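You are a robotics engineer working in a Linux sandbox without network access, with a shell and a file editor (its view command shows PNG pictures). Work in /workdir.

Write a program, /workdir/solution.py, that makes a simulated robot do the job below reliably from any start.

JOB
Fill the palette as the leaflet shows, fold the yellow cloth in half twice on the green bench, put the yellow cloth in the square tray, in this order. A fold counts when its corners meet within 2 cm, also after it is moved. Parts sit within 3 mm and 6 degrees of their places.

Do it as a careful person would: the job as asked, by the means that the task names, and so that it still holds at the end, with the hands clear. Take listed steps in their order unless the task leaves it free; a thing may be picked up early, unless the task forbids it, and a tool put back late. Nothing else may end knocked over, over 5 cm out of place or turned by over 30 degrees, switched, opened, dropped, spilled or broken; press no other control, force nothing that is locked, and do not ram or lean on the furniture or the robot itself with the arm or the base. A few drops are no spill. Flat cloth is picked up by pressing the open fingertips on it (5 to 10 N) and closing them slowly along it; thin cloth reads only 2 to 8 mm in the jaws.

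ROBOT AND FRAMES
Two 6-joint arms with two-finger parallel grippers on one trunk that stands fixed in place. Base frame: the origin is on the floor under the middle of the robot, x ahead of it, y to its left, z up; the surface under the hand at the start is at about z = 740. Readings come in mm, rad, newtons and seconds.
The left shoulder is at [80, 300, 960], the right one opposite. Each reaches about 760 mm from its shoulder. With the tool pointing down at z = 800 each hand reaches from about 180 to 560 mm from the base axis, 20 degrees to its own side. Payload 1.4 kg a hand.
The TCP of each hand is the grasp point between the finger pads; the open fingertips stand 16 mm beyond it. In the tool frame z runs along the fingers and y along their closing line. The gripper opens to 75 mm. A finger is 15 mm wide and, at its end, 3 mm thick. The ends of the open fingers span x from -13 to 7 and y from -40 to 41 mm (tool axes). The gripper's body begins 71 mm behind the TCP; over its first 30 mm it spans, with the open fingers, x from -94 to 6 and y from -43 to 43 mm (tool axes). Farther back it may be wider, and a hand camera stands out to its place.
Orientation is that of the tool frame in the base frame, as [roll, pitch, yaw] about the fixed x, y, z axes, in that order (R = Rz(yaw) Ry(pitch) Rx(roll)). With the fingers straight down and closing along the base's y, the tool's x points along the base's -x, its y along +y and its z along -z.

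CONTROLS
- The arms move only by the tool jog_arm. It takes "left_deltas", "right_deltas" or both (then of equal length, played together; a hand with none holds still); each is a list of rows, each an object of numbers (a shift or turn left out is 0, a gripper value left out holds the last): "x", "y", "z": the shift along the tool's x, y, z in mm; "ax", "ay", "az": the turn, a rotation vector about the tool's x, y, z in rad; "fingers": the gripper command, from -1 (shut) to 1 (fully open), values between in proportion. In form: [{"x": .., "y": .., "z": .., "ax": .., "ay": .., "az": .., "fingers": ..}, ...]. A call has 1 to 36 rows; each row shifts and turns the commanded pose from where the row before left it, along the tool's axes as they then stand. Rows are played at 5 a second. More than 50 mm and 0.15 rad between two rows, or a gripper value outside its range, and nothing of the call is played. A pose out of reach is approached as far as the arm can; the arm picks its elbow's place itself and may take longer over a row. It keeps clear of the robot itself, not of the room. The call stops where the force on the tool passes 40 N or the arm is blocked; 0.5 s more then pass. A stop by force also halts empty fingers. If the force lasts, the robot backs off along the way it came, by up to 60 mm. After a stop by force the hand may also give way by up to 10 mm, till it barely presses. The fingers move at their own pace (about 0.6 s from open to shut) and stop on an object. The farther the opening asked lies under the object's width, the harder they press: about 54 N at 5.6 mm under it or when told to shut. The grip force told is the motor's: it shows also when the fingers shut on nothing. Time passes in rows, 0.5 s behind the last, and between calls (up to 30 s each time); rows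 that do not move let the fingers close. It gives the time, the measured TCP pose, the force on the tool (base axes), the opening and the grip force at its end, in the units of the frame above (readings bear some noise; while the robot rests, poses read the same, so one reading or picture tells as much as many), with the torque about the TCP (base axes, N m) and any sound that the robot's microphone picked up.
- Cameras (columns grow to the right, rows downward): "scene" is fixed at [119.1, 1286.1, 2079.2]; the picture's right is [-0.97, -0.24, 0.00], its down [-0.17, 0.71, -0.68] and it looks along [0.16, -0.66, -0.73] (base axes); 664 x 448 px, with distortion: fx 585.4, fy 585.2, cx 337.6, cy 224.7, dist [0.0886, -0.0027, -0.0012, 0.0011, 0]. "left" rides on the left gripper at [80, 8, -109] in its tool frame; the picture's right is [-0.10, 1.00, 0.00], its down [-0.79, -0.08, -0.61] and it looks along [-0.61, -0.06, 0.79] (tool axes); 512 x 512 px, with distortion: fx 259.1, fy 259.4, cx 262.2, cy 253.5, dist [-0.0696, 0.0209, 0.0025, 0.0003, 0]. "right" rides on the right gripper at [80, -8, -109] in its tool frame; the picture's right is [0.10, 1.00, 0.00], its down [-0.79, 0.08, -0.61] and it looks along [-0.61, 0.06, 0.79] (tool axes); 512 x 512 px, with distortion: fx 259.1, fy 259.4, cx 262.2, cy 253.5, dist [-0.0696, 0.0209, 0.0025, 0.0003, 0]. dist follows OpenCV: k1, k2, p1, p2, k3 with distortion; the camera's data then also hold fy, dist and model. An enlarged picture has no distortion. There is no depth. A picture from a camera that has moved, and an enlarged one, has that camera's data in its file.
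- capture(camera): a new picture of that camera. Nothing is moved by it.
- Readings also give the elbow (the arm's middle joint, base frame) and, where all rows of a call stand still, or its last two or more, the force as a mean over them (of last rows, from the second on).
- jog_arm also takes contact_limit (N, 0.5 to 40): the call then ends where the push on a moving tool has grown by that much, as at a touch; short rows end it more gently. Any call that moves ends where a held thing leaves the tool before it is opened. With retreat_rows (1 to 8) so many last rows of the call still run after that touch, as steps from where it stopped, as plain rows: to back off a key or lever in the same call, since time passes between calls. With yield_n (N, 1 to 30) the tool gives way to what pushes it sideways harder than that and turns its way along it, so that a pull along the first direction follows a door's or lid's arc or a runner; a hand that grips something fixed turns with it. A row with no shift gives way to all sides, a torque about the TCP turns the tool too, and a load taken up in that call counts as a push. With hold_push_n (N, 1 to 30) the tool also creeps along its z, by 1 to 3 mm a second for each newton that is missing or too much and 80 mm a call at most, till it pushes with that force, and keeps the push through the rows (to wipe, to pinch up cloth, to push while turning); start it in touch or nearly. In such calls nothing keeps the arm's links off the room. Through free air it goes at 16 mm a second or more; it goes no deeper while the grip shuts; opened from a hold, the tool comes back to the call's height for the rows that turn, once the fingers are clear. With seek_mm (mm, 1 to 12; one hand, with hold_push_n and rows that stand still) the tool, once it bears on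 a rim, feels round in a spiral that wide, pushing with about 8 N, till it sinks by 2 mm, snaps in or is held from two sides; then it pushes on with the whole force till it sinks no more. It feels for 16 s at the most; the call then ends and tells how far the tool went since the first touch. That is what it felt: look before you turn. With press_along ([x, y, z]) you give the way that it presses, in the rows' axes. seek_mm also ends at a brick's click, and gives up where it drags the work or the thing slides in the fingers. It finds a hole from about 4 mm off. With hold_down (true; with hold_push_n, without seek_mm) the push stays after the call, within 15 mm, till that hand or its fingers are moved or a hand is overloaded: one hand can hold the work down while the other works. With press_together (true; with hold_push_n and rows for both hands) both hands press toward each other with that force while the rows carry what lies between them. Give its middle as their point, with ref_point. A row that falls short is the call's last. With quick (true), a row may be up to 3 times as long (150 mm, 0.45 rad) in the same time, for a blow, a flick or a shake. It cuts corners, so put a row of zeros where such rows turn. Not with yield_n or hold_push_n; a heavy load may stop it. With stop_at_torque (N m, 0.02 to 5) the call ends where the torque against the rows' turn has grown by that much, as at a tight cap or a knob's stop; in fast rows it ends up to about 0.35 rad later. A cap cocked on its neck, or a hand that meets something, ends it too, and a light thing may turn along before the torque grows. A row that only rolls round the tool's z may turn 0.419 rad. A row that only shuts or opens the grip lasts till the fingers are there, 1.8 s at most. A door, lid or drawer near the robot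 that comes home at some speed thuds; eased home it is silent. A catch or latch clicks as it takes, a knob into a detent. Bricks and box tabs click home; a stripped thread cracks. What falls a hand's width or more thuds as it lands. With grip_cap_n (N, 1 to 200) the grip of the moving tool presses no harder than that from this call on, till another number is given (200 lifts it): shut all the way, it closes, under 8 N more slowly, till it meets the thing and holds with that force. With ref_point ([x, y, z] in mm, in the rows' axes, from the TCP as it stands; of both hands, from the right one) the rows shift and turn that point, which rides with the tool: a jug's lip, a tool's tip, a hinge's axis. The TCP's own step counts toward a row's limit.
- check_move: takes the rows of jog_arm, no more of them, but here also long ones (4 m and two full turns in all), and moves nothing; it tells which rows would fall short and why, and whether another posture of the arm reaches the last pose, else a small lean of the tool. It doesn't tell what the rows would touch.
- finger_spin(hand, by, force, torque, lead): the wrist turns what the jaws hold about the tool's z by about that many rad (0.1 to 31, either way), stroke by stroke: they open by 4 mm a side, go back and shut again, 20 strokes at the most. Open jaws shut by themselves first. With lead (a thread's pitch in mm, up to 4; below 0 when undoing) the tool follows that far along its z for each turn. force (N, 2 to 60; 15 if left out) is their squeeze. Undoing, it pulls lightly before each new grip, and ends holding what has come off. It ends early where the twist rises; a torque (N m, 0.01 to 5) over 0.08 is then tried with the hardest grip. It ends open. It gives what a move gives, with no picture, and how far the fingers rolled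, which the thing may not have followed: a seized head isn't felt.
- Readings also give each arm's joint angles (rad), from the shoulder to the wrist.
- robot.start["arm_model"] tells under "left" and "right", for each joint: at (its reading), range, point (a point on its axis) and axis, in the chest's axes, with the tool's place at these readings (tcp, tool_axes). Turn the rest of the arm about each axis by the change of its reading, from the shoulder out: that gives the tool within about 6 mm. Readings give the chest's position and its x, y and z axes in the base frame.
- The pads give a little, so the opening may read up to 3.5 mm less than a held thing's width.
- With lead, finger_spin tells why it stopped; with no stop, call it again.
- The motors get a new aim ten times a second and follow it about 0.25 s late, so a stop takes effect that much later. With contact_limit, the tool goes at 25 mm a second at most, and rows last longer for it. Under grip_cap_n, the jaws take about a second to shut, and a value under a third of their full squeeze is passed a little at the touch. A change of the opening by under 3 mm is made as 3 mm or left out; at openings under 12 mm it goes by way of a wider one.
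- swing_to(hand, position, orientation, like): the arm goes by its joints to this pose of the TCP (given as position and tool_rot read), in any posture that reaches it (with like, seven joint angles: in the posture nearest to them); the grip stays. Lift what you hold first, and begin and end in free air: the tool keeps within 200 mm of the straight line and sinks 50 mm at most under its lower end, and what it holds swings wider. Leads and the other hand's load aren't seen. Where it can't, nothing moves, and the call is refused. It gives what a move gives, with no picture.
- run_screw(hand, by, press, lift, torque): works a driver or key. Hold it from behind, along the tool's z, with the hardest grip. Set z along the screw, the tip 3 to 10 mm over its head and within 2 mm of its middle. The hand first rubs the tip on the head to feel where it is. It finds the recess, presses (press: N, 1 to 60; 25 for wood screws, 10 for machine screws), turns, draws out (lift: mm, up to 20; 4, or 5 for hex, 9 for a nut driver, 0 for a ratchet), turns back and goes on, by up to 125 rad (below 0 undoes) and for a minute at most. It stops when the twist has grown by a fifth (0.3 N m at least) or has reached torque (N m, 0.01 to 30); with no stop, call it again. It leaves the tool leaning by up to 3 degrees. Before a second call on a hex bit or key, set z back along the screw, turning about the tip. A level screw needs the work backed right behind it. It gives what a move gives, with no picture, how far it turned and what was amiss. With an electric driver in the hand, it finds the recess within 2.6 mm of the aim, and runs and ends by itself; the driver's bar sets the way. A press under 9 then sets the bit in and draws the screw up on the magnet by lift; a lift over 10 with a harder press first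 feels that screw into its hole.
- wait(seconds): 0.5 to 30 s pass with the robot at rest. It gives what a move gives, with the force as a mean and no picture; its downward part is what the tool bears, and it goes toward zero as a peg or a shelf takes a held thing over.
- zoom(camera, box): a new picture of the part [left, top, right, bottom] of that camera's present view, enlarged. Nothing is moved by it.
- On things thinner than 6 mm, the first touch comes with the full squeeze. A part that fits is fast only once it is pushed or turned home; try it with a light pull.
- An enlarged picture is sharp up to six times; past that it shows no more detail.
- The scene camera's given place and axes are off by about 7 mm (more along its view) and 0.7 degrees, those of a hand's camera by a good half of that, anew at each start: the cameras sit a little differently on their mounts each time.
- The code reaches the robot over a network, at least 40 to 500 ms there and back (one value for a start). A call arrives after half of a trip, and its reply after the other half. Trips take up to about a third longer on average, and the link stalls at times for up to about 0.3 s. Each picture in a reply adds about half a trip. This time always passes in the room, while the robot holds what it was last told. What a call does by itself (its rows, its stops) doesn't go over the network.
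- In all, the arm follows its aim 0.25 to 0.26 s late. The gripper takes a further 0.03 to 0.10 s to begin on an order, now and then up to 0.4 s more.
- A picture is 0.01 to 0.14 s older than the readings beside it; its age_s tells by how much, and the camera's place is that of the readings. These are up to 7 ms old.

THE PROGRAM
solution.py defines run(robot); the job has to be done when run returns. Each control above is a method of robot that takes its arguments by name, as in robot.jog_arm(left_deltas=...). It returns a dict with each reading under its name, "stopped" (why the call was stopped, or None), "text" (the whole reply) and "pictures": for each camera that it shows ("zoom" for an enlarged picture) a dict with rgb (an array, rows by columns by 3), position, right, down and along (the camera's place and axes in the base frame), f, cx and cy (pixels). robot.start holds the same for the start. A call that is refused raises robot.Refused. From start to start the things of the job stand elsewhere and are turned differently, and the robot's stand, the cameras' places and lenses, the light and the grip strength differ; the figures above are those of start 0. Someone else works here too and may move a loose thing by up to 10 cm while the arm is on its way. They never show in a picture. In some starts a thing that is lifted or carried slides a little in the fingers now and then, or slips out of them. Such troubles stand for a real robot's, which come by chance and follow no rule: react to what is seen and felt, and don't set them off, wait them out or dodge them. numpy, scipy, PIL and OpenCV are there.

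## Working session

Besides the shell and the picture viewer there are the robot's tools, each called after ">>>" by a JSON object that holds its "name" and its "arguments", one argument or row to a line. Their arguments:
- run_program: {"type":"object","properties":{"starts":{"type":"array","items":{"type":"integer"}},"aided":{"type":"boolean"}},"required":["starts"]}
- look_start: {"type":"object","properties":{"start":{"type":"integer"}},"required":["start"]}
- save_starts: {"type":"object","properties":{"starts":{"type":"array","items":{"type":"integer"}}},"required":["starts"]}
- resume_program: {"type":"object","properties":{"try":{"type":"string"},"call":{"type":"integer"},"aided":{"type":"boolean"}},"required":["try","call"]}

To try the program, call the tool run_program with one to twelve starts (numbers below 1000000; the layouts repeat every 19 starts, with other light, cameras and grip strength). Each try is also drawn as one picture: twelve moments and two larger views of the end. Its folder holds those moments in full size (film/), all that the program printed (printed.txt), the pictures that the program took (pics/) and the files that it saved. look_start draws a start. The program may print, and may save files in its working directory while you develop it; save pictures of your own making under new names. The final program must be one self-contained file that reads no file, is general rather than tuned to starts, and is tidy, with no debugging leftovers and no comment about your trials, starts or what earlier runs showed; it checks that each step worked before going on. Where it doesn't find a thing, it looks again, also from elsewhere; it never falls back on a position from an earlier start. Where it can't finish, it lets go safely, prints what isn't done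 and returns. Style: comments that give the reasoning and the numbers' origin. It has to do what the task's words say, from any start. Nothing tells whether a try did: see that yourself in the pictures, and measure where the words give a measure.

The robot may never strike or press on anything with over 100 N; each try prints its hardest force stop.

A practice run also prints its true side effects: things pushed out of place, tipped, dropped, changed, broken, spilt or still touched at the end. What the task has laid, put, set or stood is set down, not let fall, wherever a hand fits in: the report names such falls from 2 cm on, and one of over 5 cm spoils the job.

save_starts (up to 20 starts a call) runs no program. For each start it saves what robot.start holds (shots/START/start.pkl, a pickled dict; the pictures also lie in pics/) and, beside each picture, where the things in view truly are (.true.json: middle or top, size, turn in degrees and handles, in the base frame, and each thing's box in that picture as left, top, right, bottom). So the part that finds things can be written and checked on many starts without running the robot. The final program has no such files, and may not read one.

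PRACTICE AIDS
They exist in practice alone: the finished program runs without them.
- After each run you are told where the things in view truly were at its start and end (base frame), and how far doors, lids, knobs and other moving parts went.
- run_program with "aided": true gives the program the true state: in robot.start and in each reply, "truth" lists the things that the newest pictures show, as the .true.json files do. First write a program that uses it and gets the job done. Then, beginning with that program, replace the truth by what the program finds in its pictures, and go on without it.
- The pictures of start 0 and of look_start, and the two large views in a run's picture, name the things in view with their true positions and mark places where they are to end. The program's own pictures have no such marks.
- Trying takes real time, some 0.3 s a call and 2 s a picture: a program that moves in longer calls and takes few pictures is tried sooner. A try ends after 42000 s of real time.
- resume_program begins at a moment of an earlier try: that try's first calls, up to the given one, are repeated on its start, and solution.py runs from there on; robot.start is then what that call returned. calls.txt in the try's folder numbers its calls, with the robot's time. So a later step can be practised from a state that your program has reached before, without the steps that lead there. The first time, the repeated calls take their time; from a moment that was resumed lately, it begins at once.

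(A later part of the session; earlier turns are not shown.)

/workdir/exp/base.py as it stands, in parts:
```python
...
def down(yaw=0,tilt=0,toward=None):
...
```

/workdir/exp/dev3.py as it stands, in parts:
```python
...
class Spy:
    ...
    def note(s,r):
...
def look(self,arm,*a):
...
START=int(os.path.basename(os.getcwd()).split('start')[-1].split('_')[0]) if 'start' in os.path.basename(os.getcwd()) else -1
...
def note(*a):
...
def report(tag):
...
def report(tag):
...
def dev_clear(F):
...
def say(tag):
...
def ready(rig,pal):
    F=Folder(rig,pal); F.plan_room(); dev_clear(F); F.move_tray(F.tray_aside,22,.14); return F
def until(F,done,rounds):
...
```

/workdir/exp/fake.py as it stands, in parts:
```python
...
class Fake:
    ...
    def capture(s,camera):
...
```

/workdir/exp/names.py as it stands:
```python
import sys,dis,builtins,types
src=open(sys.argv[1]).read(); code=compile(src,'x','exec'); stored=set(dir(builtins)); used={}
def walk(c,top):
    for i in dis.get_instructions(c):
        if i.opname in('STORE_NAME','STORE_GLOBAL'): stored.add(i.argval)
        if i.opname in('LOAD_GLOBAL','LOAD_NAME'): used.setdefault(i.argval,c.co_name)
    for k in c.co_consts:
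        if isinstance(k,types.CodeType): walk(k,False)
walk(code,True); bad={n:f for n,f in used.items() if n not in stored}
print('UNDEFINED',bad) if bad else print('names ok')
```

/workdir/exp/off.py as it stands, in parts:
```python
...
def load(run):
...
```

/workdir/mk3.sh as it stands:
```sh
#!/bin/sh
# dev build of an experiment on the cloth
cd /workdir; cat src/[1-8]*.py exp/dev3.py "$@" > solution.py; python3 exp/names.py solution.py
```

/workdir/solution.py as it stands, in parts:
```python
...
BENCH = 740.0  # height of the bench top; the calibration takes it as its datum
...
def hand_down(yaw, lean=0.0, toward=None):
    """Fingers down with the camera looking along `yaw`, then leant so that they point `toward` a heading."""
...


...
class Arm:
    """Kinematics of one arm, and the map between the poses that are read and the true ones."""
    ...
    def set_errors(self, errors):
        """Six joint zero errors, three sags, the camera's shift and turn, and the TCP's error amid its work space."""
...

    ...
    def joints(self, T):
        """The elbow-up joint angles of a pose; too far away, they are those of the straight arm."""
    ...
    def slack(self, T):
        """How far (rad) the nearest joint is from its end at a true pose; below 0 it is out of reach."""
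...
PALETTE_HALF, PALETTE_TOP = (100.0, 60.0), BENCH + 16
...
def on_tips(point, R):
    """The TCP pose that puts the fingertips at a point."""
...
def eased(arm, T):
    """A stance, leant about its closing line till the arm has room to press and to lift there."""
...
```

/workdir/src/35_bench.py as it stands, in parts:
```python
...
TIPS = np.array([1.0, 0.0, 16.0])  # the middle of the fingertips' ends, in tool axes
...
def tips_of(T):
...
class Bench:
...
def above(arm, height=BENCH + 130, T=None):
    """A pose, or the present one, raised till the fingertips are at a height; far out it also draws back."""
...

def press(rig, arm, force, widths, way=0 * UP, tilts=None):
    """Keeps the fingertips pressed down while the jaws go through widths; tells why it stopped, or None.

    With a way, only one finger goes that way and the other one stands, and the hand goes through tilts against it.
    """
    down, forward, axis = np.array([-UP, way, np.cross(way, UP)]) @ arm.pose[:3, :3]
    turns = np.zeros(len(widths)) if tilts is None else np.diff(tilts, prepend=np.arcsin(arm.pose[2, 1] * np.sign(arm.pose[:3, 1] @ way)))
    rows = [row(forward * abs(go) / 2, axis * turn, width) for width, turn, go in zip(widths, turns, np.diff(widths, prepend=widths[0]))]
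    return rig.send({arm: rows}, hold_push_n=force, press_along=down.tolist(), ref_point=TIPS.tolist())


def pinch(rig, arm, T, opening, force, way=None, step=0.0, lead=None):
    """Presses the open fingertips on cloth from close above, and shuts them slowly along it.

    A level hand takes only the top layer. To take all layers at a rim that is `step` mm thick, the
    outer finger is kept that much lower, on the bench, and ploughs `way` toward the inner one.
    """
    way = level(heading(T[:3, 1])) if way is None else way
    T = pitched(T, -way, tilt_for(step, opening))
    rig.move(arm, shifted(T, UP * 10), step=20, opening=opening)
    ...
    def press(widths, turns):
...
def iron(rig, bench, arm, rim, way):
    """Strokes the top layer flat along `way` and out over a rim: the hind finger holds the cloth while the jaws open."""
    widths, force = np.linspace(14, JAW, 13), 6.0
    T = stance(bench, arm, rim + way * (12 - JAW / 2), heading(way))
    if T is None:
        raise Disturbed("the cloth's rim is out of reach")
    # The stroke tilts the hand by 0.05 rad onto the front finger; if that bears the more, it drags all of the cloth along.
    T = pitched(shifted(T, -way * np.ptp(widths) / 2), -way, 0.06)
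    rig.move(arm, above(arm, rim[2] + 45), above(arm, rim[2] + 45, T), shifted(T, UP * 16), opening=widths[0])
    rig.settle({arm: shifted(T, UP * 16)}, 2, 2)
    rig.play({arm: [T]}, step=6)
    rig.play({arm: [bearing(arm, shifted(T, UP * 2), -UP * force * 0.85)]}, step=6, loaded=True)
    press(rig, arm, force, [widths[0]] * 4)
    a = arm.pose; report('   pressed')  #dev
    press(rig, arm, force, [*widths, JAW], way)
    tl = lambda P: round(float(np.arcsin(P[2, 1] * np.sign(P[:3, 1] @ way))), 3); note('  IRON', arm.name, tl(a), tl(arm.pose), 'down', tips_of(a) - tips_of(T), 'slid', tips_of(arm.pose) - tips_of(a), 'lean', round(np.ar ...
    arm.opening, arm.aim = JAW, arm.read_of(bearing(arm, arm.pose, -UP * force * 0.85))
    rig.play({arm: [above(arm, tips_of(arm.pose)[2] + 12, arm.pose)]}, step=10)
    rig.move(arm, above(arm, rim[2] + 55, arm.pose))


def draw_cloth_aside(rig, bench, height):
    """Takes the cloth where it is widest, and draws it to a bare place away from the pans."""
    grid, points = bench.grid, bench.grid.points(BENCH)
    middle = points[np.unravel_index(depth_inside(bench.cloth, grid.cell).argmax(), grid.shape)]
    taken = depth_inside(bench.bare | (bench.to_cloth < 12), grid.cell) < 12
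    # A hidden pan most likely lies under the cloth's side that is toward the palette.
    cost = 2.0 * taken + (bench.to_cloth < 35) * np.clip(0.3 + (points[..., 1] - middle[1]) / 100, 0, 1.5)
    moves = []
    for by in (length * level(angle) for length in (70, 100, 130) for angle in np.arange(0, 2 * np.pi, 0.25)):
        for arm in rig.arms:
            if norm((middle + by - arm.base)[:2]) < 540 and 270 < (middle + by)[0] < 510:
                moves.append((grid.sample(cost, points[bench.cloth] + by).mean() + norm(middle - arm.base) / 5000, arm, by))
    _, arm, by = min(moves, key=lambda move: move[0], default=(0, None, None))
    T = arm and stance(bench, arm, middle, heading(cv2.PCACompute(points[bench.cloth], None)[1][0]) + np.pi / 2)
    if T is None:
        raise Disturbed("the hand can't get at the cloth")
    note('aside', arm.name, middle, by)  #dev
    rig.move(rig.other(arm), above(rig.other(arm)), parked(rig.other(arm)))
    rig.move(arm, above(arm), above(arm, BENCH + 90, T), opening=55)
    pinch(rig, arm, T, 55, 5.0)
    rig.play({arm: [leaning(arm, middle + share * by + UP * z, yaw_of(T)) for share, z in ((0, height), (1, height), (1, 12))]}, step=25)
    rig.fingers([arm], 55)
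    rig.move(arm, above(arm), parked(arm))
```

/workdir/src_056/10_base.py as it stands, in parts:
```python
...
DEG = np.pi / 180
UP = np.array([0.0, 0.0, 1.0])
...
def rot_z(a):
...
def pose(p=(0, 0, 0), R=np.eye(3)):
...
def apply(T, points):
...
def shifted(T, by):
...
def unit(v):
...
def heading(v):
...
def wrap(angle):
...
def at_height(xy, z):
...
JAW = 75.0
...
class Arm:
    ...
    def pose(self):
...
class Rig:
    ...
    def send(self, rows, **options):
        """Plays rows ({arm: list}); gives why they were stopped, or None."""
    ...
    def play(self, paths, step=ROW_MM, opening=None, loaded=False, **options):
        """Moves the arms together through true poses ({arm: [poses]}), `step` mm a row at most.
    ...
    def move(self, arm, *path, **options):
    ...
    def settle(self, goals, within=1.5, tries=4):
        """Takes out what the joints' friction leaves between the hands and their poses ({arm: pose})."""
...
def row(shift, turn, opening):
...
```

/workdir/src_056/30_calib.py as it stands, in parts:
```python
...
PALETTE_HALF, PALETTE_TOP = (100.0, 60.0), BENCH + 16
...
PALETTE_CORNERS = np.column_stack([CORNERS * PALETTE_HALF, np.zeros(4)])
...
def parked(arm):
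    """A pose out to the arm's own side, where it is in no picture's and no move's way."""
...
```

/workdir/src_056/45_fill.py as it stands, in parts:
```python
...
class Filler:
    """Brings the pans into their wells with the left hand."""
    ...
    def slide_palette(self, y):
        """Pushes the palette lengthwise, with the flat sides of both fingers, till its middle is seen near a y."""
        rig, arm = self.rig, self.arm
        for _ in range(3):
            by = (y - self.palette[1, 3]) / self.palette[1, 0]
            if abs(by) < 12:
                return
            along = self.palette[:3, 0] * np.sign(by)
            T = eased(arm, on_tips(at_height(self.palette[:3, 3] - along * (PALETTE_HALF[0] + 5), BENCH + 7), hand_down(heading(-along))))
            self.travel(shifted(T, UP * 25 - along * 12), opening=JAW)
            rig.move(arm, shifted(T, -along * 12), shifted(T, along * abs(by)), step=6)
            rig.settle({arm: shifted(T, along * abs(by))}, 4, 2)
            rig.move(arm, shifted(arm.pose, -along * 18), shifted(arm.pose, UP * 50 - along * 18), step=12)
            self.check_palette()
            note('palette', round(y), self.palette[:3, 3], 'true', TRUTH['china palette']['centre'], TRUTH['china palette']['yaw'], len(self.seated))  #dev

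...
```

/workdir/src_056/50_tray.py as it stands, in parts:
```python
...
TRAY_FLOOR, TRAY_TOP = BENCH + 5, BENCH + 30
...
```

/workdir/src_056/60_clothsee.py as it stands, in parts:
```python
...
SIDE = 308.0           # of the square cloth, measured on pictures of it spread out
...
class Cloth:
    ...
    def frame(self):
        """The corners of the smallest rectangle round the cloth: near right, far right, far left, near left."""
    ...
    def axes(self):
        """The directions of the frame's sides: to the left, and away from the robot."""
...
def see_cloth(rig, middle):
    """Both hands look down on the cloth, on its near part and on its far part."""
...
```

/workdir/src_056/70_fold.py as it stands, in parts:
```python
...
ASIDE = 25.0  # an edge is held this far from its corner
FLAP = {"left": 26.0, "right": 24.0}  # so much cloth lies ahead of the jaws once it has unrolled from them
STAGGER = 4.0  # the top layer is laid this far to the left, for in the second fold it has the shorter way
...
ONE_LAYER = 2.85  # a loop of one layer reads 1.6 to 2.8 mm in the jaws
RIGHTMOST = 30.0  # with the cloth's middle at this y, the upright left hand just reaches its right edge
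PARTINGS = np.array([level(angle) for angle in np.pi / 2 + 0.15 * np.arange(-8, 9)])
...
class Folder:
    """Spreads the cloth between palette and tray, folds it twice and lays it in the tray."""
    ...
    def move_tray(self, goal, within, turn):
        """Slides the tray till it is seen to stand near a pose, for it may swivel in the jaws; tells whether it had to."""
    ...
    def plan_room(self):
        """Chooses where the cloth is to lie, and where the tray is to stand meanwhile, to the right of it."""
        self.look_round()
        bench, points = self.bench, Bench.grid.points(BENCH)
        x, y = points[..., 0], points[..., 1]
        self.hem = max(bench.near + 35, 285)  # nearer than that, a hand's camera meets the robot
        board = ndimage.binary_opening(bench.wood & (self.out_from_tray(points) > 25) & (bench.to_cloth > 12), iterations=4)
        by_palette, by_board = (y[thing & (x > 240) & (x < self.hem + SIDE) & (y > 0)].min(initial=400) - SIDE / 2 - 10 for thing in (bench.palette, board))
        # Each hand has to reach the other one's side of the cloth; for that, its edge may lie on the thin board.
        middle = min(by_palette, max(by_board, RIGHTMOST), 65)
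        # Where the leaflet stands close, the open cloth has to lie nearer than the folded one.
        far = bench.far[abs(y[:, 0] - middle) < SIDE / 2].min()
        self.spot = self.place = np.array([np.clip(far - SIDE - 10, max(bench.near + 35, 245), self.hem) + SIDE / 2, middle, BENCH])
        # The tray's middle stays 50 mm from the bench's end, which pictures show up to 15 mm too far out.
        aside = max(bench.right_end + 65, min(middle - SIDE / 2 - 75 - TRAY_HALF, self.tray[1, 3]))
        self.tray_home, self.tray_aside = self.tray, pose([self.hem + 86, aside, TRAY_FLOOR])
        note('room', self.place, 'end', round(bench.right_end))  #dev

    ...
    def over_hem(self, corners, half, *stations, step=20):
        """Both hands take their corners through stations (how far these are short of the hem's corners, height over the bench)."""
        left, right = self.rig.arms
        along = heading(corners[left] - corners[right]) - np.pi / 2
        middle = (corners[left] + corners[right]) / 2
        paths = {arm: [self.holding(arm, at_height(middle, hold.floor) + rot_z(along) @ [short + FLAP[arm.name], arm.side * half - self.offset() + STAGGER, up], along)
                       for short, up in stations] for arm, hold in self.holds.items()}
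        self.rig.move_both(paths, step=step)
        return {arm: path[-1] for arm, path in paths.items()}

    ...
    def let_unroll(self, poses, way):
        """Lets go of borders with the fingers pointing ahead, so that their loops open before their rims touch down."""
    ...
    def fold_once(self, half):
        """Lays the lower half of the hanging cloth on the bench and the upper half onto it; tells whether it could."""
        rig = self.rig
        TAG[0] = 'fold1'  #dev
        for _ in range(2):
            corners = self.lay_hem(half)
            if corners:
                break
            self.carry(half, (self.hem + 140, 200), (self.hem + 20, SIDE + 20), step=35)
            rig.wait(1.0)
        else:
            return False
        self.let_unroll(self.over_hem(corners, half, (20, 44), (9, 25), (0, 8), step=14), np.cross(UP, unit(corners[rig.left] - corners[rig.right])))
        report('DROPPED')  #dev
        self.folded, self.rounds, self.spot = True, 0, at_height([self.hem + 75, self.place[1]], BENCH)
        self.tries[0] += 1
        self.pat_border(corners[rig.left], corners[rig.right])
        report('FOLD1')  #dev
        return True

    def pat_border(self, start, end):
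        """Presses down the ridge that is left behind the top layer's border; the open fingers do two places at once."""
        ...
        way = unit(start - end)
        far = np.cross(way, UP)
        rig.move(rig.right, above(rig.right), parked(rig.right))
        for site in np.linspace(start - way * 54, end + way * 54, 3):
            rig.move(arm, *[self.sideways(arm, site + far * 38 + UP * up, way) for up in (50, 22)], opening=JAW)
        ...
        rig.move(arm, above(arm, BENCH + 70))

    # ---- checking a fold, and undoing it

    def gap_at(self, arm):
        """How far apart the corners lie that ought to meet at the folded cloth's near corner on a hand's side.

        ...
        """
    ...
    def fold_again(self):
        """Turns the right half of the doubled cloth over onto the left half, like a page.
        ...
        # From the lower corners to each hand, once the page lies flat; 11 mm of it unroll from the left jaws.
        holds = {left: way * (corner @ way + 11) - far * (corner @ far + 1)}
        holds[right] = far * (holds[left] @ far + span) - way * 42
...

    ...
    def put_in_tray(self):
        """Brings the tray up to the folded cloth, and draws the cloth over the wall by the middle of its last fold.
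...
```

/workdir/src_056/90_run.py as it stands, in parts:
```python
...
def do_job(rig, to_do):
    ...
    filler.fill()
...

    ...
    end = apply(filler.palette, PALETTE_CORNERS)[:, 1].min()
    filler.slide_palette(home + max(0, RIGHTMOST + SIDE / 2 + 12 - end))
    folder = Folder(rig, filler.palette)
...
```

```bash
cd /workdir && python3 - <<'E'
import re
def sub(f,a,b):
    s=open(f).read(); assert s.count(a)==1,(f,a,s.count(a)); open(f,'w').write(s.replace(a,b))
f='src/35_bench.py'
s=open(f).read(); i=s.index('def press(rig, arm, force'); j=s.index('def pinch(rig, arm'); open(f,'w').write(s[:i]+s[j:])
sub(f,'''    press(rig, arm, force, [widths[0]] * 4)
    a = arm.pose; report('   pressed')  #dev
    press(rig, arm, force, [*widths, JAW], way)
''','''    down, forward = np.array([-UP, way]) @ T[:3, :3]
    for part in ([widths[0]] * 4, [*widths, JAW]):
        a = arm.pose  #dev
        rows = [row(forward * go / 2, 0 * UP, width) for width, go in zip(part, np.diff(part, prepend=part[0]))]
        rig.send({arm: rows}, hold_push_n=force, press_along=down.tolist(), ref_point=TIPS.tolist())
''')
f='src/70_fold.py'
sub(f,'''FLAP = {"left": 26.0, "right": 24.0}  # so much cloth lies ahead of the jaws once it has unrolled from them''','''FLAP = 33.0   # so much cloth lies ahead of the jaws once it has unrolled from them and is stroked flat''')
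sub(f,'FLAP[arm.name]','FLAP')
sub(f,'''RIGHTMOST = 30.0  # with the cloth's middle at this y, the upright left hand just reaches its right edge''','''RIGHTMOST = 42.0  # with the cloth's middle at this y, the upright left hand still reaches its right edge
ROOM = 38.0   # between cloth and palette: the cloth lands up to 15 mm off, and a border that touches is rucked up''')
sub(f,'''min(initial=400) - SIDE / 2 - 10 for thing in (bench.palette, board))''','''min(initial=400) - SIDE / 2 for thing in (bench.palette, board))''')
sub(f,'''middle = min(by_palette, max(by_board, RIGHTMOST), 65)''','''middle = np.clip(min(by_palette - ROOM + 4, by_board - 10), RIGHTMOST, 65)''')
s=open(f).read(); i=s.index('        self.pat_border(corners[rig.left]'); j=s.index('    # ---- checking a fold')
s=s[:i]+'''        for arm in rig.arms:
            iron(rig, self.bench, arm, corners[arm] - way * arm.side * 16, -far)
        report('FOLD1')  #dev
        return True

'''+s[j:]
open(f,'w').write(s)
sub(f,'''        self.let_unroll(self.over_hem(corners, half, (20, 44), (9, 25), (0, 8), step=14), np.cross(UP, unit(corners[rig.left] - corners[rig.right])))''','''        way = unit(corners[rig.left] - corners[rig.right])
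        far = np.cross(way, UP)
        self.let_unroll(self.over_hem(corners, half, (20, 44), (9, 25), (0, 8), step=14), -far)''')
sub(f,'- far * (corner @ far + 1)}','- far * (corner @ far - 3)}')
f='src/45_fill.py'
sub(f,'''            if abs(by) < 12:''','''            if abs(by) < 9:''')
sub(f,'''            rig.move(arm, shifted(T, -along * 12), shifted(T, along * abs(by)), step=6)
            rig.settle({arm: shifted(T, along * abs(by))}, 4, 2)
''','''            rig.move(arm, shifted(T, -along * 12), step=6)
            for _ in range(4):  # under this load the soft wrist stays behind by up to 30 mm
                rest = abs(by) + 5 - (tips_of(arm.pose) - tips_of(T)) @ along
                if rest < 4 or rig.play({arm: [shifted(arm.goal, along * rest)]}, step=6, loaded=True):
                    break
''')
f='src/90_run.py'
sub(f,'RIGHTMOST + SIDE / 2 + 12 - end','RIGHTMOST + SIDE / 2 + ROOM + 4 - end')
E
grep -n "def slide_palette" -A20 src/45_fill.py; sed -n 1,241p src/60_clothsee.py
```

```text
261:    def slide_palette(self, y):
262-        """Pushes the palette lengthwise, with the flat sides of both fingers, till its middle is seen near a y."""
263-        rig, arm = self.rig, self.arm
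264-        for _ in range(3):
265-            by = (y - self.palette[1, 3]) / self.palette[1, 0]
266-            if abs(by) < 9:
267-                return
268-            along = self.palette[:3, 0] * np.sign(by)
269-            T = eased(arm, on_tips(at_height(self.palette[:3, 3] - along * (PALETTE_HALF[0] + 5), BENCH + 7), hand_down(heading(-along))))
270-            self.travel(shifted(T, UP * 25 - along * 12), opening=JAW)
271-            rig.move(arm, shifted(T, -along * 12), step=6)
272-            for _ in range(4):  # under this load the soft wrist stays behind by up to 30 mm
273-                rest = abs(by) + 5 - (tips_of(arm.pose) - tips_of(T)) @ along
274-                if rest < 4 or rig.play({arm: [shifted(arm.goal, along * rest)]}, step=6, loaded=True):
275-                    break
276-            rig.move(arm, shifted(arm.pose, -along * 18), shifted(arm.pose, UP * 50 - along * 18), step=12)
277-            self.check_palette()
278-            note('palette', round(y), self.palette[:3, 3], 'true', TRUTH['china palette']['centre'], TRUTH['china palette']['yaw'], len(self.seated))  #dev
279-
280-    # ---- the steps
281-


# ------------------------------------------------------------------ seeing the cloth

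SIDE = 308.0           # of the square cloth, measured on pictures of it spread out
CLOTH_TOP = BENCH + 1.5


class Tip:
    """A point of the cloth's outline in one picture, as it would lie if it were flat on the bench."""

    def __init__(self, view, one, other):
        """`one` and `other` are the outline's points on its two sides, from the tip outward."""
        lines = []
        for side in (one[3:], other[3:]):
            middle = side.mean(0)
            along = np.linalg.svd(side - middle)[2][0]
            lines.append((middle, along * np.sign(along @ (side[-1] - side[0]))))
        (a, self.first), (b, self.second) = lines
        meet = a + self.first * np.linalg.lstsq(np.column_stack([self.first, -self.second]), b - a, rcond=None)[0][0]
        self.blunt = norm(meet - one[0])
        self.bent = max(np.std(np.cross(side - middle, along)[:, 2]) for side, (middle, along) in zip((one[3:], other[3:]), lines))
        self.point = meet if self.blunt < 3 else one[0]
        self.inward = unit(self.first + self.second)
        self.angle = np.arccos(np.clip(self.first @ self.second, -1, 1))
        self.view = view
        # A real corner that lies flat is square, straight to 0.25 mm and sharp to 1.5 mm; the end of a fold is rounder.
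        self.doubt = (abs(self.angle - np.pi / 2) / (35 * DEG) + max(0, self.bent - 0.25) / 0.5 + max(0, self.blunt - 1.5) / 1.5)


def tips_in(view, reach=22):
    """The pointed parts of the cloth's outline, each judged by `reach` mm on both sides."""
    yellow = cv2.morphologyEx(materials(view)[2].astype(np.uint8), cv2.MORPH_OPEN, np.ones((2, 2), np.uint8))
    clear = cv2.erode(view.clear_of_hand().astype(np.uint8), np.ones((5, 5), np.uint8), borderValue=0)
    tips = []
    for contour in cv2.findContours(yellow, cv2.RETR_EXTERNAL, cv2.CHAIN_APPROX_NONE)[0]:
        if cv2.contourArea(contour) < 1000:
            continue
        pixels = ndimage.gaussian_filter1d(contour[:, 0].astype(float), 1.0, axis=0, mode="wrap")
        points = view.on_plane(pixels, CLOTH_TOP)
        run = np.r_[0, np.cumsum(norm(np.diff(points, axis=0)))]
        steps = np.arange(0, run[-1], 1.0)
        free = np.interp(steps, run, sample(clear, pixels)) > 0.99
        points = np.column_stack([np.interp(steps, run, column) for column in points.T])
        sense = np.sign(np.cross(points, np.roll(points, -1, axis=0))[:, 2].sum())
        turn = 0
        for span in (reach // 3, reach):
            back, ahead = points - np.roll(points, span, axis=0), np.roll(points, -span, axis=0) - points
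            turn = turn + sense * np.arctan2(np.cross(back, ahead)[:, 2], (back * ahead).sum(1)) / 2
        peaks = (turn == ndimage.maximum_filter1d(turn, reach, mode="wrap")) & (turn > 45 * DEG)
        for index in np.flatnonzero(peaks & ndimage.minimum_filter1d(free, reach + 1, mode="wrap")):
            sides = [(index + way * np.arange(reach)) % len(points) for way in (-1, 1)]
            tips.append(Tip(view, *(points[side[free[side]]] for side in sides)))
    return tips


def crossing(sightings):
    """Where the rays (view, point on the bench) meet, and by how much they miss that place."""
    across = [np.eye(3) - np.outer(ray, ray) for ray in (unit(point - view.pose[:3, 3]) for view, point in sightings)]
    points = [point for _, point in sightings]
    lowest = 0.003 * np.outer(UP, UP)  # a lone ray ends on the bench
    meet = np.linalg.solve(sum(across) + lowest, sum(A @ point for A, point in zip(across, points)) + lowest @ points[0])
    return meet, max(norm(A @ (meet - point)) for A, point in zip(across, points))


class Corner:
    """Where the rays to some tips meet, and how doubtful it is that a real corner lies flat there."""

    def __init__(self, tips):
        self.point, self.miss = crossing([(tip.view, tip.point) for tip in tips])
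        self.height = self.point[2] - CLOTH_TOP
        self.inward = unit(sum(tip.inward for tip in tips))
        lone = len({tip.view.arm for tip in tips}) == 1
        self.doubt = np.median([tip.doubt for tip in tips]) + max(0, self.height - 6) / 15 + 0.7 * lone
        self.point[2] = BENCH


class End:
    """A place to take the cloth by: a `flat` corner, or else something pointed. Its merit tells how likely a corner is in it."""

    def __init__(self, point, inward, merit, flat=False, height=0.0):
        self.point, self.inward, self.merit, self.flat, self.height = point, inward, merit, flat, max(height, 0)


class Cloth:
    """The cloth as pictures from several places show it."""

    grid = Grid((100, -600), (800, 600), 2.0)

    def __init__(self, views):
        grid = self.grid
        yellow, other = np.zeros((2,) + grid.shape)
        for view in views:
            mask = ndimage.binary_fill_holes(materials(view)[2])
            yellow += view.from_above(mask, grid, CLOTH_TOP)
            other += view.from_above(view.clear_of_hand(4) & ~mask, grid, CLOTH_TOP)
        self.mask = ndimage.binary_fill_holes(largest_part(ndimage.binary_opening(yellow > other + 0.4, iterations=2)))
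        self.points = grid.points(BENCH)[self.mask]
        self.area = len(self.points) * grid.cell ** 2
        if self.area < 4000:
            raise Disturbed("the cloth is nowhere to be seen")
        self.middle = self.points.mean(0)
        self.whole = (yellow + other)[ndimage.binary_dilation(self.mask, iterations=2)].min() > 0.3
        to_cloth = depth_inside(~self.mask, grid.cell)
        tips = sorted((tip for view in views for tip in tips_in(view) if grid.sample(to_cloth, tip.point[None])[0] < 25), key=lambda tip: tip.doubt)
        self.corners = []
        while tips:
            same = [tips.pop(0)]
            for tip in sorted(tips, key=lambda tip: norm(tip.point - same[0].point)):
                joined = Corner(same + [tip])
                if all(tip.view is not each.view for each in same) and tip.inward @ same[0].inward > 0.6 and joined.miss < 5 and -12 < joined.height < 50:
                    same.append(tip)
                    tips.remove(tip)
            if all(norm(Corner(same).point - corner.point) > 12 for corner in self.corners):
                self.corners.append(Corner(same))

    def frame(self):
        """The corners of the smallest rectangle round the cloth: near right, far right, far left, near left."""
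        box = np.array([at_height(xy, BENCH) for xy in cv2.boxPoints(cv2.minAreaRect(self.points[:, :2].astype(np.float32)))])
        return np.array(sorted(box, key=lambda corner: heading(corner - box.mean(0))))

    def axes(self):
        """The directions of the frame's sides: to the left, and away from the robot."""
        frame = self.frame()
        way = unit(frame[2] + frame[3] - frame[0] - frame[1])
        return way, np.cross(way, UP)

    def lies_as(self, length, width):
        """Whether the outline fills a rectangle of about that size; the round of a fold adds some millimetres."""
        frame = self.frame()
        sides = np.sort(norm(frame[:2] - frame[1:3]))
        return np.abs(sides - [width + 5, length + 5]).max() < 25 and self.area > 0.8 * sides.prod()

    def corner_near(self, point, within):
        return min((corner for corner in self.corners if norm(corner.point - point) < within), key=lambda corner: corner.doubt, default=None)

    def ends(self):
        """Flat corners, the narrow lobes that the corners of a heap roll up into, and what else is pointed."""
        grid, places, ends = self.grid, self.grid.points(BENCH), []
        # A disc of 30 mm radius that is moved about in the outline gets within 13 mm of a square corner.
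        core = depth_inside(self.mask, grid.cell) > 30
        beyond = (depth_inside(~core, grid.cell) - 30) * self.mask
        labels, count = ndimage.label(beyond > 4)
        for cell in ndimage.maximum_position(beyond, labels, range(1, count + 1)):
            if beyond[cell] > 15 and core.any():
                point = places[cell]
                last = places[(labels == labels[cell]) & (beyond > beyond[cell] - 15)].mean(0)
                inward = unit(min(places[core], key=lambda place: norm(place - last)) - last)
                ends.append(End(last + inward * ((point - last) @ inward), inward, min(beyond[cell], 45) / 30))
        for corner in self.corners:
            wedge = corner.point + 55 * np.array([level(heading(corner.inward) + turn) for turn in (-0.5, 0, 0.5)])
            flat = corner.doubt < 2 and grid.sample(self.mask, wedge).min() > 0.5
            merit = np.interp(corner.doubt, [0.6, 2, 6], [1.5, 0.6, 0.2]) if flat else np.interp(corner.doubt, [2, 6], [0.5, 0.2])
            rivals = [end for end in ends if norm(end.point - corner.point) < 35]
            if all(end.merit < merit for end in rivals):
                ends = [end for end in ends if end not in rivals] + [End(corner.point, corner.inward, merit, flat, corner.height)]
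        return ends


def see_cloth(rig, middle):
    """Both hands look down on the cloth, on its near part and on its far part."""
    draw_back(rig)
    for _ in range(3):
        views = []
        for x in np.clip(middle[0] + np.array([-105, 10]), [255, 300], [400, 470]):
            places = {arm: np.array([x, np.clip(middle[1], -130, 130) + arm.side * 150, 1000]) for arm in rig.arms}
            rig.move_both({arm: [leaning(arm, place, 0.0)] for arm, place in places.items()}, opening=JAW)
            views += [rig.look(arm, middle, 470) for arm in rig.arms]
        cloth = Cloth(views)
        if cloth.whole and norm(cloth.middle - middle) < 110:
            break
        middle = cloth.middle
    return cloth


def yellow_near(view, point, reach):
    """The places level with a point, and within a reach of it, at which a picture shows the nearest piece of cloth."""
    grid, z = Grid(point - reach, point + reach, 0.6), max(point[2], CLOTH_TOP)
    places = grid.points(z)
    distance = norm(places - point)
    yellow = ndimage.binary_opening(view.from_above(materials(view)[2], grid, z) > 0.5, iterations=2) & (distance < reach)
    labels, _ = ndimage.label(yellow)
    return places[yellow & (labels == labels.flat[np.where(yellow, distance, np.inf).argmin()])]


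def outermost(view, point, outward, reach, band=np.inf):
    """The cloth's last point along a direction, near a point and within a band about the line through it; or None."""
    places = yellow_near(view, point, reach)
    places = places[abs((places - point) @ np.cross(UP, outward)) < band]
    if len(places) < 50:
        return None
    along = places @ outward
    last = places[along > along.max() - 0.7].mean(0)
    return last if norm(last - point) < reach - 4 else None


def rims_in(view, yellow):
    """Mask of the thin lines and sharp steps in the cloth; stains and shadows are softer or shorter."""
    bright = view.colour[..., :2].sum(2)
    bright = bright / np.sqrt(blur(bright, 6) + 20)  # grain grows with the root of the brightness
    x, y = np.mgrid[-9:10, -9:10]
    fine, soft = np.zeros((2,) + bright.shape)
    for angle in np.arange(12) * np.pi / 12:
        for lines, width in ((fine, 1.2), (soft, 3.0)):
            across, along = (x * np.cos(angle) + y * np.sin(angle)) / width, (y * np.cos(angle) - x * np.sin(angle)) / 3.5
            bell = np.exp(-(across ** 2 + along ** 2) / 2)
            kernel = bell * (across ** 2 - (bell * across ** 2).sum() / bell.sum()) / bell.sum()
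            np.maximum(lines, abs(cv2.filter2D(bright, -1, kernel)), out=lines)
    labels, _ = ndimage.label(fine > 2 * np.median(fine[yellow]) + 0.3 * ndimage.maximum_filter(soft, 5), np.ones((3, 3)))
    lengths = np.array([0] + [np.hypot(*[part.stop - part.start for part in box]) for box in ndimage.find_objects(labels)])
    return (lengths > 26)[labels]


def stacked_corners(view, corner, outward):
    """The corners that a close picture shows where several ought to meet, the top one first; None if no flat one lies on top.

    The top corner is the tip of the outermost wedge of cloth that no rim crosses. The others show in the outline.
    """
    tint = blur(view.colour[..., 0] - view.colour[..., 2], 0.8)  # the cloth tints the shadow beside it, but only faintly
    yellow = materials(view)[2] & (tint > 0.3 * ndimage.maximum_filter(tint, 9)) & (tint > 0.17 * ndimage.maximum_filter(tint, 45))
    yellow = ndimage.binary_fill_holes(largest_part(ndimage.binary_opening(yellow, iterations=2)))
    if not yellow.any():
        return None
    grid, z = Grid(corner - 100, corner + 100, 0.5), CLOTH_TOP + 4
    places = grid.points(z)
    cloth, hidden = view.from_above(yellow, grid, z) > 0.5, view.from_above(view.clear_of_hand(4), grid, z) < 0.5
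    smooth = cloth & (view.from_above(rims_in(view, yellow), grid, z) < 0.3)
    wedge = np.zeros((281, 281), np.float32)
    cv2.fillConvexPoly(wedge, np.int32([140.5 - cells * level(heading(outward) + turn)[:2] for cells, turn in ((0, 0), (124, -0.42), (124, 0.42))]), 1)
    fits = smooth & (cv2.filter2D((~smooth & ~hidden).astype(np.float32), -1, wedge) < 2.5)
    if not fits.any():
        return None
    columns, rows = max(cv2.findContours(cloth.astype(np.uint8), cv2.RETR_EXTERNAL, cv2.CHAIN_APPROX_NONE)[0], key=len)[:, 0].T
    outline, share = places[rows, columns], blur(cloth, 5)[rows, columns]
    seen = ~ndimage.binary_dilation(hidden, iterations=8)[rows, columns] & (norm(outline - corner) < 55)
    if not seen.any():
        return None
    # Cloth fills half of the ring round a point of a straight edge, a quarter of that round a corner.
    sharp = seen & (share == ndimage.minimum_filter1d(share, 25, mode="wrap")) & (share < 0.36)
    top, last = (points[(points @ outward).argmax()] for points in (places[fits], outline[seen]))
    return np.vstack([top + outward * 1.5, last, outline[sharp]])
```

```bash
cd /workdir && sed -i 's/rest = abs(by) + 5 - (tips/rest = abs(by) - (tips/' src/45_fill.py && python3 - <<'E'
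f='exp/dev3.py'; s=open(f).read()
s=s.replace('''    F=Folder(rig,pal); F.plan_room(); dev_clear(F); F.move_tray(F.tray_aside,22,.14); return F''','''    F=Folder(rig,pal); F.plan_room(); dev_clear(F); end=apply(pal,PALETTE_CORNERS)[:,1].min(); by=RIGHTMOST+SIDE/2+ROOM+4-end
    if by>9:
        G=Filler(rig,pal); G.bench=F.bench
        def chk(): 
            t=TRUTH['china palette']; rig.move(rig.left,above(rig.left)); rig.look(rig.left); t=TRUTH['china palette']; d=wrap(2*(t['yaw']*DEG-heading(pal[:3,0])))/2
            G.palette=pose(at_height(t['centre'],PALETTE_TOP),rot_z(d)@pal[:3,:3])
        G.check_palette=chk; G.slide_palette(pal[1,3]+by); F.palette=G.palette; F.plan_room()
    F.move_tray(F.tray_aside,22,.14); return F''')
open(f,'w').write(s)
E
cat > exp/e41.py <<'E'
# ironing of the stack on the bench and in the tray
LIMIT[:]=[2500,8,2400]
def seen(F,tag):
    F.cloth=see_cloth(F.rig,F.spot); F.spot=F.cloth.middle; TAG[0]=tag; return F.cloth.frame()[3],*F.cloth.axes()
def main(rig,pal):
    F=ready(rig,pal); arm=rig.left
    if not until(F,lambda:F.folded,5): return
    say('fold1'); seen(F,'check1'); [F.gap_at(a) for a in rig.arms]
    F.fold_again(); say('fold2')
    c,way,far=seen(F,'iron2'); rig.move(rig.right,parked(rig.right))
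    for k,d in enumerate([(30,14),(14,30)][START%2]):
        iron(rig,F.bench,arm,c-way*(3+10*k)+far*d,way); rig.look(arm,c,150); say('iron%d'%d)
    seen(F,'stack'); F.gap_at(arm)
    F.put_in_tray(); say('tray'); c,way,far=seen(F,'intray'); F.gap_at(arm); note('tray at',F.tray[:3,3],TRUTH['square tray']['centre'],TRUTH['square tray']['yaw'])
    rig.move(rig.right,parked(rig.right)); TAG[0]='iron3'
    iron(rig,F.bench,arm,at_height(c-way*3+far*22,TRAY_FLOOR),way); rig.look(arm,c,150); say('iron'); seen(F,'intray'); F.gap_at(arm)
E
./mk3.sh exp/e41.py && timeout 550 python3 exp/t9.py 6 10 9
```

```text
names ok
EXC Disturbed('a pose is out of reach') [('main', 2752), ('ready', 2731), ('slide_palette', 1527), ('play', 277)]
6 20 pans(t0,r0,tr0)
room [439.  42. 740.] end -399
EXC Disturbed('a pose is out of reach') [('main', 2752), ('ready', 2731), ('slide_palette', 1527), ('play', 277)]
10 20 pans(t0,r0,tr0)
room [439.  42. 740.] end -447
9 333 pans(t0,r0,tr0) s F1 ; fold1 0,0,0 | 0,0,0 ch[0/0|0] ch[0/0|0] F2 ; fold2 0,0,0 | 0,0,0 | 0,0,0 = 0 ; iron14 0,0,0 | 0,0,0 | 0,0,0 = 0 ; iron30 0,0,0 | 0,0,0 | 0,0,0 = 0 st[0/0|0] T ; tray 0,0,0 | 0,0,0 | 0,0,0 = 0 in[0/0|0] ; iron 0,0,0 | 0,0,0 | 0,0,0 = 0 in[0/0|0]
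room [439.  49. 740.] end -405
  IRON left 0.076 0.077 down [-4.2 -1.7 -5.7] slid [-30.6  -0.1   0.4] lean 0.06
  IRON right 0.071 0.069 down [-3.1 -0.7 -7.6] slid [-30.1   0.9   1.7] lean 0.06
  IRON left 0.065 0.064 down [-0.   1.2 -4.4] slid [ 0.4 30.5  0.7] lean 0.06
  IRON left 0.066 0.065 down [-0.4  1.4 -5.2] slid [ 0.3 30.5  0.8] lean 0.06
  IRON left 0.084 0.083 down [ -0.9   5.6 -13.7] slid [ 0.2 30.3  1.4] lean 0.06
```

```bash
cd /workdir && cat > /tmp/dbg.py <<'E'
import sys; sys.argv=['x']
exec(open('/workdir/solution.py').read())
import pickle
for n in (6,10,4,8,12,0,7,16):
    c=pickle.load(open(f'/workdir/cal/{n}.pkl','rb')); pal=c['pal']
    a=Arm.__new__(Arm); a.name='left'; a.side=1; a.base=np.array([60.,300,960]); a.given_mount=c['left']['given']; a.set_errors(c['left']['errors'])
    for sg in (1,-1):
        along=pal[:3,0]*np.sign(sg/pal[1,0]); by=RIGHTMOST+SIDE/2+ROOM+4-apply(pal,PALETTE_CORNERS)[:,1].min()
        p=pal[:3,3]+(sg<0)*-along*by
        T0=on_tips(at_height(p - along * (PALETTE_HALF[0] + 5), BENCH + 7), hand_down(heading(-along)))
        T=eased(a,T0)
        print(n,sg,round(by),tips_of(T),np.round(np.arccos(-T[2,2]),2),[round(a.slack(shifted(T,along*k)),2) for k in (0,by,by+35)],np.round(a.joints(shifted(T,along*(by+35))),2).tolist())
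E
python3 /tmp/dbg.py; cat exp/fake.py | head -70
```

```text
6 1 21 [322.  218.3 747. ] 0.0 [np.float64(0.6), np.float64(0.61), np.float64(0.64)] [-0.26, 0.38, 2.36, 0.4, 0.0, 1.2]
6 -1 21 [296.2 448.3 747. ] 0.0 [np.float64(0.59), np.float64(0.61), np.float64(0.63)] [0.52, 0.39, 2.34, 0.41, -0.0, -1.16]
10 1 19 [363.1 213.8 747. ] 0.0 [np.float64(0.52), np.float64(0.53), np.float64(0.55)] [-0.25, 0.5, 2.16, 0.48, 0.0, 1.32]
10 -1 19 [362.7 443.1 747. ] 0.0 [np.float64(0.47), np.float64(0.49), np.float64(0.52)] [0.42, 0.54, 2.07, 0.52, -0.0, -1.16]
4 1 101 [245.2 139.8 747. ] 0.0 [np.float64(0.64), np.float64(0.45), np.float64(0.4)] [-0.34, 0.21, 2.61, 0.31, 0.0, 1.35]
4 -1 101 [283.9 448.1 747. ] 0.0 [np.float64(0.61), np.float64(0.5), np.float64(0.43)] [0.27, 0.25, 2.57, 0.33, -0.0, -1.18]
8 1 66 [255.8 166.8 747. ] 0.0 [np.float64(0.63), np.float64(0.46), np.float64(0.39)] [-0.37, 0.22, 2.61, 0.31, 0.0, 1.2]
8 -1 66 [255.8 443.  747. ] 0.0 [np.float64(0.65), np.float64(0.48), np.float64(0.41)] [0.42, 0.23, 2.59, 0.32, -0.0, -1.15]
12 1 69 [255.7 164.6 747. ] 0.0 [np.float64(0.63), np.float64(0.55), np.float64(0.49)] [-0.37, 0.22, 2.61, 0.31, 0.0, 1.19]
12 -1 69 [253.5 443.5 747. ] 0.0 [np.float64(0.62), np.float64(0.57), np.float64(0.51)] [0.41, 0.22, 2.6, 0.32, -0.0, -1.17]
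0 1 15 [260.4 220.8 747. ] 0.0 [np.float64(0.56), np.float64(0.53), np.float64(0.46)] [-0.35, 0.23, 2.6, 0.32, 0.0, 1.16]
0 -1 15 [248. 446. 747.] 0.0 [np.float64(0.65), np.float64(0.6), np.float64(0.52)] [0.64, 0.29, 2.51, 0.35, -0.0, -0.98]
7 1 19 [255.5 214.5 747. ] 0.0 [np.float64(0.49), np.float64(0.45), np.float64(0.38)] [-0.37, 0.22, 2.61, 0.31, 0.0, 1.19]
7 -1 19 [253.9 443.4 747. ] 0.0 [np.float64(0.65), np.float64(0.59), np.float64(0.5)] [0.61, 0.29, 2.5, 0.35, -0.0, -0.97]
16 1 27 [353.4 207.  747. ] 0.0 [np.float64(0.56), np.float64(0.57), np.float64(0.59)] [-0.25, 0.47, 2.21, 0.47, 0.0, 1.34]
16 -1 27 [359.1 444.4 747. ] 0.0 [np.float64(0.51), np.float64(0.53), np.float64(0.56)] [0.4, 0.53, 2.11, 0.51, -0.0, -1.14]
"kinematic stand-in for the robot, with a drawn flat cloth; catches crashes and reach problems offline"
import sys,os,pickle,numpy as np,cv2
from scipy.spatial.transform import Rotation
class Refused(Exception): pass
class Fake:
    Refused=Refused
    def __init__(s,n,G):
        s.G=G; s.start=pickle.load(open(f'/workdir/shots/{n}/start.pkl','rb')); s.t=0; s.T={}; s.w={}; s.mount={}; s.poly=None; s.shut=2.0; s.rig=None
        for a in ('left','right'):
            s.T[a]=G['pose'](s.start[a+'_position'],Rotation.from_euler('xyz',s.start[a+'_tool_rot']).as_matrix()); s.w[a]=75.
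            s.mount[a]=G['inverse'](s.T[a])@G['camera_pose'](s.start['pictures'][a])
    def reply(s):
        r=dict(time=s.t,stopped=None,text='',pictures={})
        for a in s.T:
            r[a+'_position']=s.T[a][:3,3].round(1).tolist(); r[a+'_tool_rot']=Rotation.from_matrix(s.T[a][:3,:3]).as_euler('xyz').tolist(); r[a+'_gripper_width']=s.w[a]; r[a+'_ft_force']=[0,0,0]
        return r
    def wait(s,seconds): s.t+=seconds; return s.reply()
    def jog_arm(s,left_deltas=None,right_deltas=None,**k):
        G=s.G
        if left_deltas and right_deltas: assert len(left_deltas)==len(right_deltas)
        for i in range(len(left_deltas or right_deltas)):
            if i and getattr(s,'watch',None): s.watch()
            for a,r in [(a,rows[i]) for a,rows in (('left',left_deltas),('right',right_deltas)) if rows]:
                p=[r.get(c,0) for c in 'xyz']; v=[r.get('a'+c,0) for c in 'xyz']; q=3 if k.get('quick') else 1; assert np.linalg.norm(p)<=50*q and np.linalg.norm(v)<=.15*q
                s.T[a]=s.T[a]@G['pose'](p,G['rot'](v))
                if 'fingers' in r: s.w[a]=max(s.shut,(r['fingers']+1)/2*75)
        s.t+=0.2*len(left_deltas or right_deltas)+.9; return s.reply()
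    def capture(s,camera):
        G=s.G; p=dict(s.start['pictures'][camera]); 
        if camera!='scene':
            C=s.T[camera]@s.mount[camera]; p.update(position=C[:3,3],right=C[:3,0],down=C[:3,1],along=C[:3,2])
            arm=getattr(s.rig,camera); img=np.zeros((512,512,3),'u1'); img[:]=np.array([130,150,125])/arm.white_balance
            if s.poly is not None:
                P=np.vstack([np.linspace(a,b,30) for a,b in zip(s.poly,np.roll(s.poly,-1,0))]); loc=G['apply'](G['inverse'](arm.true_of(s.T[camera])@arm.mount),P)
                cv2.fillPoly(img,[arm.lens.pixels(loc).clip(-3000,3000).round().astype('i4')],[int(x) for x in (np.array([220,180,40])/arm.white_balance).clip(0,255)])
            p['rgb']=img
        s.t+=.3; return dict(pictures={camera:p},stopped=None,text='')
    def zoom(s,camera,box):
        p=s.capture(camera)['pictures'][camera]; return dict(pictures={'zoom':p},stopped=None,text='')
```

```bash
cd /workdir && python3 - <<'E'
f='exp/dev3.py'; s=open(f).read()
s=s.replace("t=TRUTH['china palette']; rig.move(rig.left,above(rig.left)); rig.look(rig.left); t=TRUTH['china palette'];","rig.move(rig.left,above(rig.left)); rig.robot.capture(camera='scene'); t=TRUTH['china palette']; t=t if t['centre'][0] else dict(centre=pal[:3,3]+[0,by,0],yaw=heading(pal[:3,0])/DEG);")
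open(f,'w').write(s)
E
./mk3.sh exp/e41.py && timeout 550 python3 exp/t9.py 6 | cut -c1-250
```

```text
names ok
6 351 pans(t0,r0,tr0) pans(t13,r1,tr0) s F1 ; fold1 0,0,0 | 0,0,0 ch[0/0|0] ch[0/0|0] F2 ; fold2 0,0,0 | 0,0,0 | 0,0,0 = 0 ; iron30 0,0,0 | 0,0,0 | 0,0,0 = 0 ; iron14 0,0,0 | 0,0,0 | 0,0,0 = 0 st[0/0|0] T ; tray 0,0,0 | 0,0,0 | 0,0,0 = 0 in[0/0|0] ; 
room [439.  42. 740.] end -399
room [439.  42. 740.] end -399
  IRON left 0.075 0.075 down [-4.  -1.3 -5.6] slid [-30.5  -0.7   0.5] lean 0.06
  IRON right 0.076 0.072 down [-4.5 -2.  -7.1] slid [-29.5   1.3   0.8] lean 0.06
  IRON left 0.068 0.068 down [-0.4  1.9 -5.1] slid [-0.6 30.5  0.4] lean 0.06
  IRON left 0.068 0.068 down [-0.2  2.  -4.8] slid [-0.6 30.5  0.3] lean 0.06
  IRON left 0.087 0.086 down [ -0.8   6.2 -14. ] slid [-0.7 30.5  1. ] lean 0.06
```

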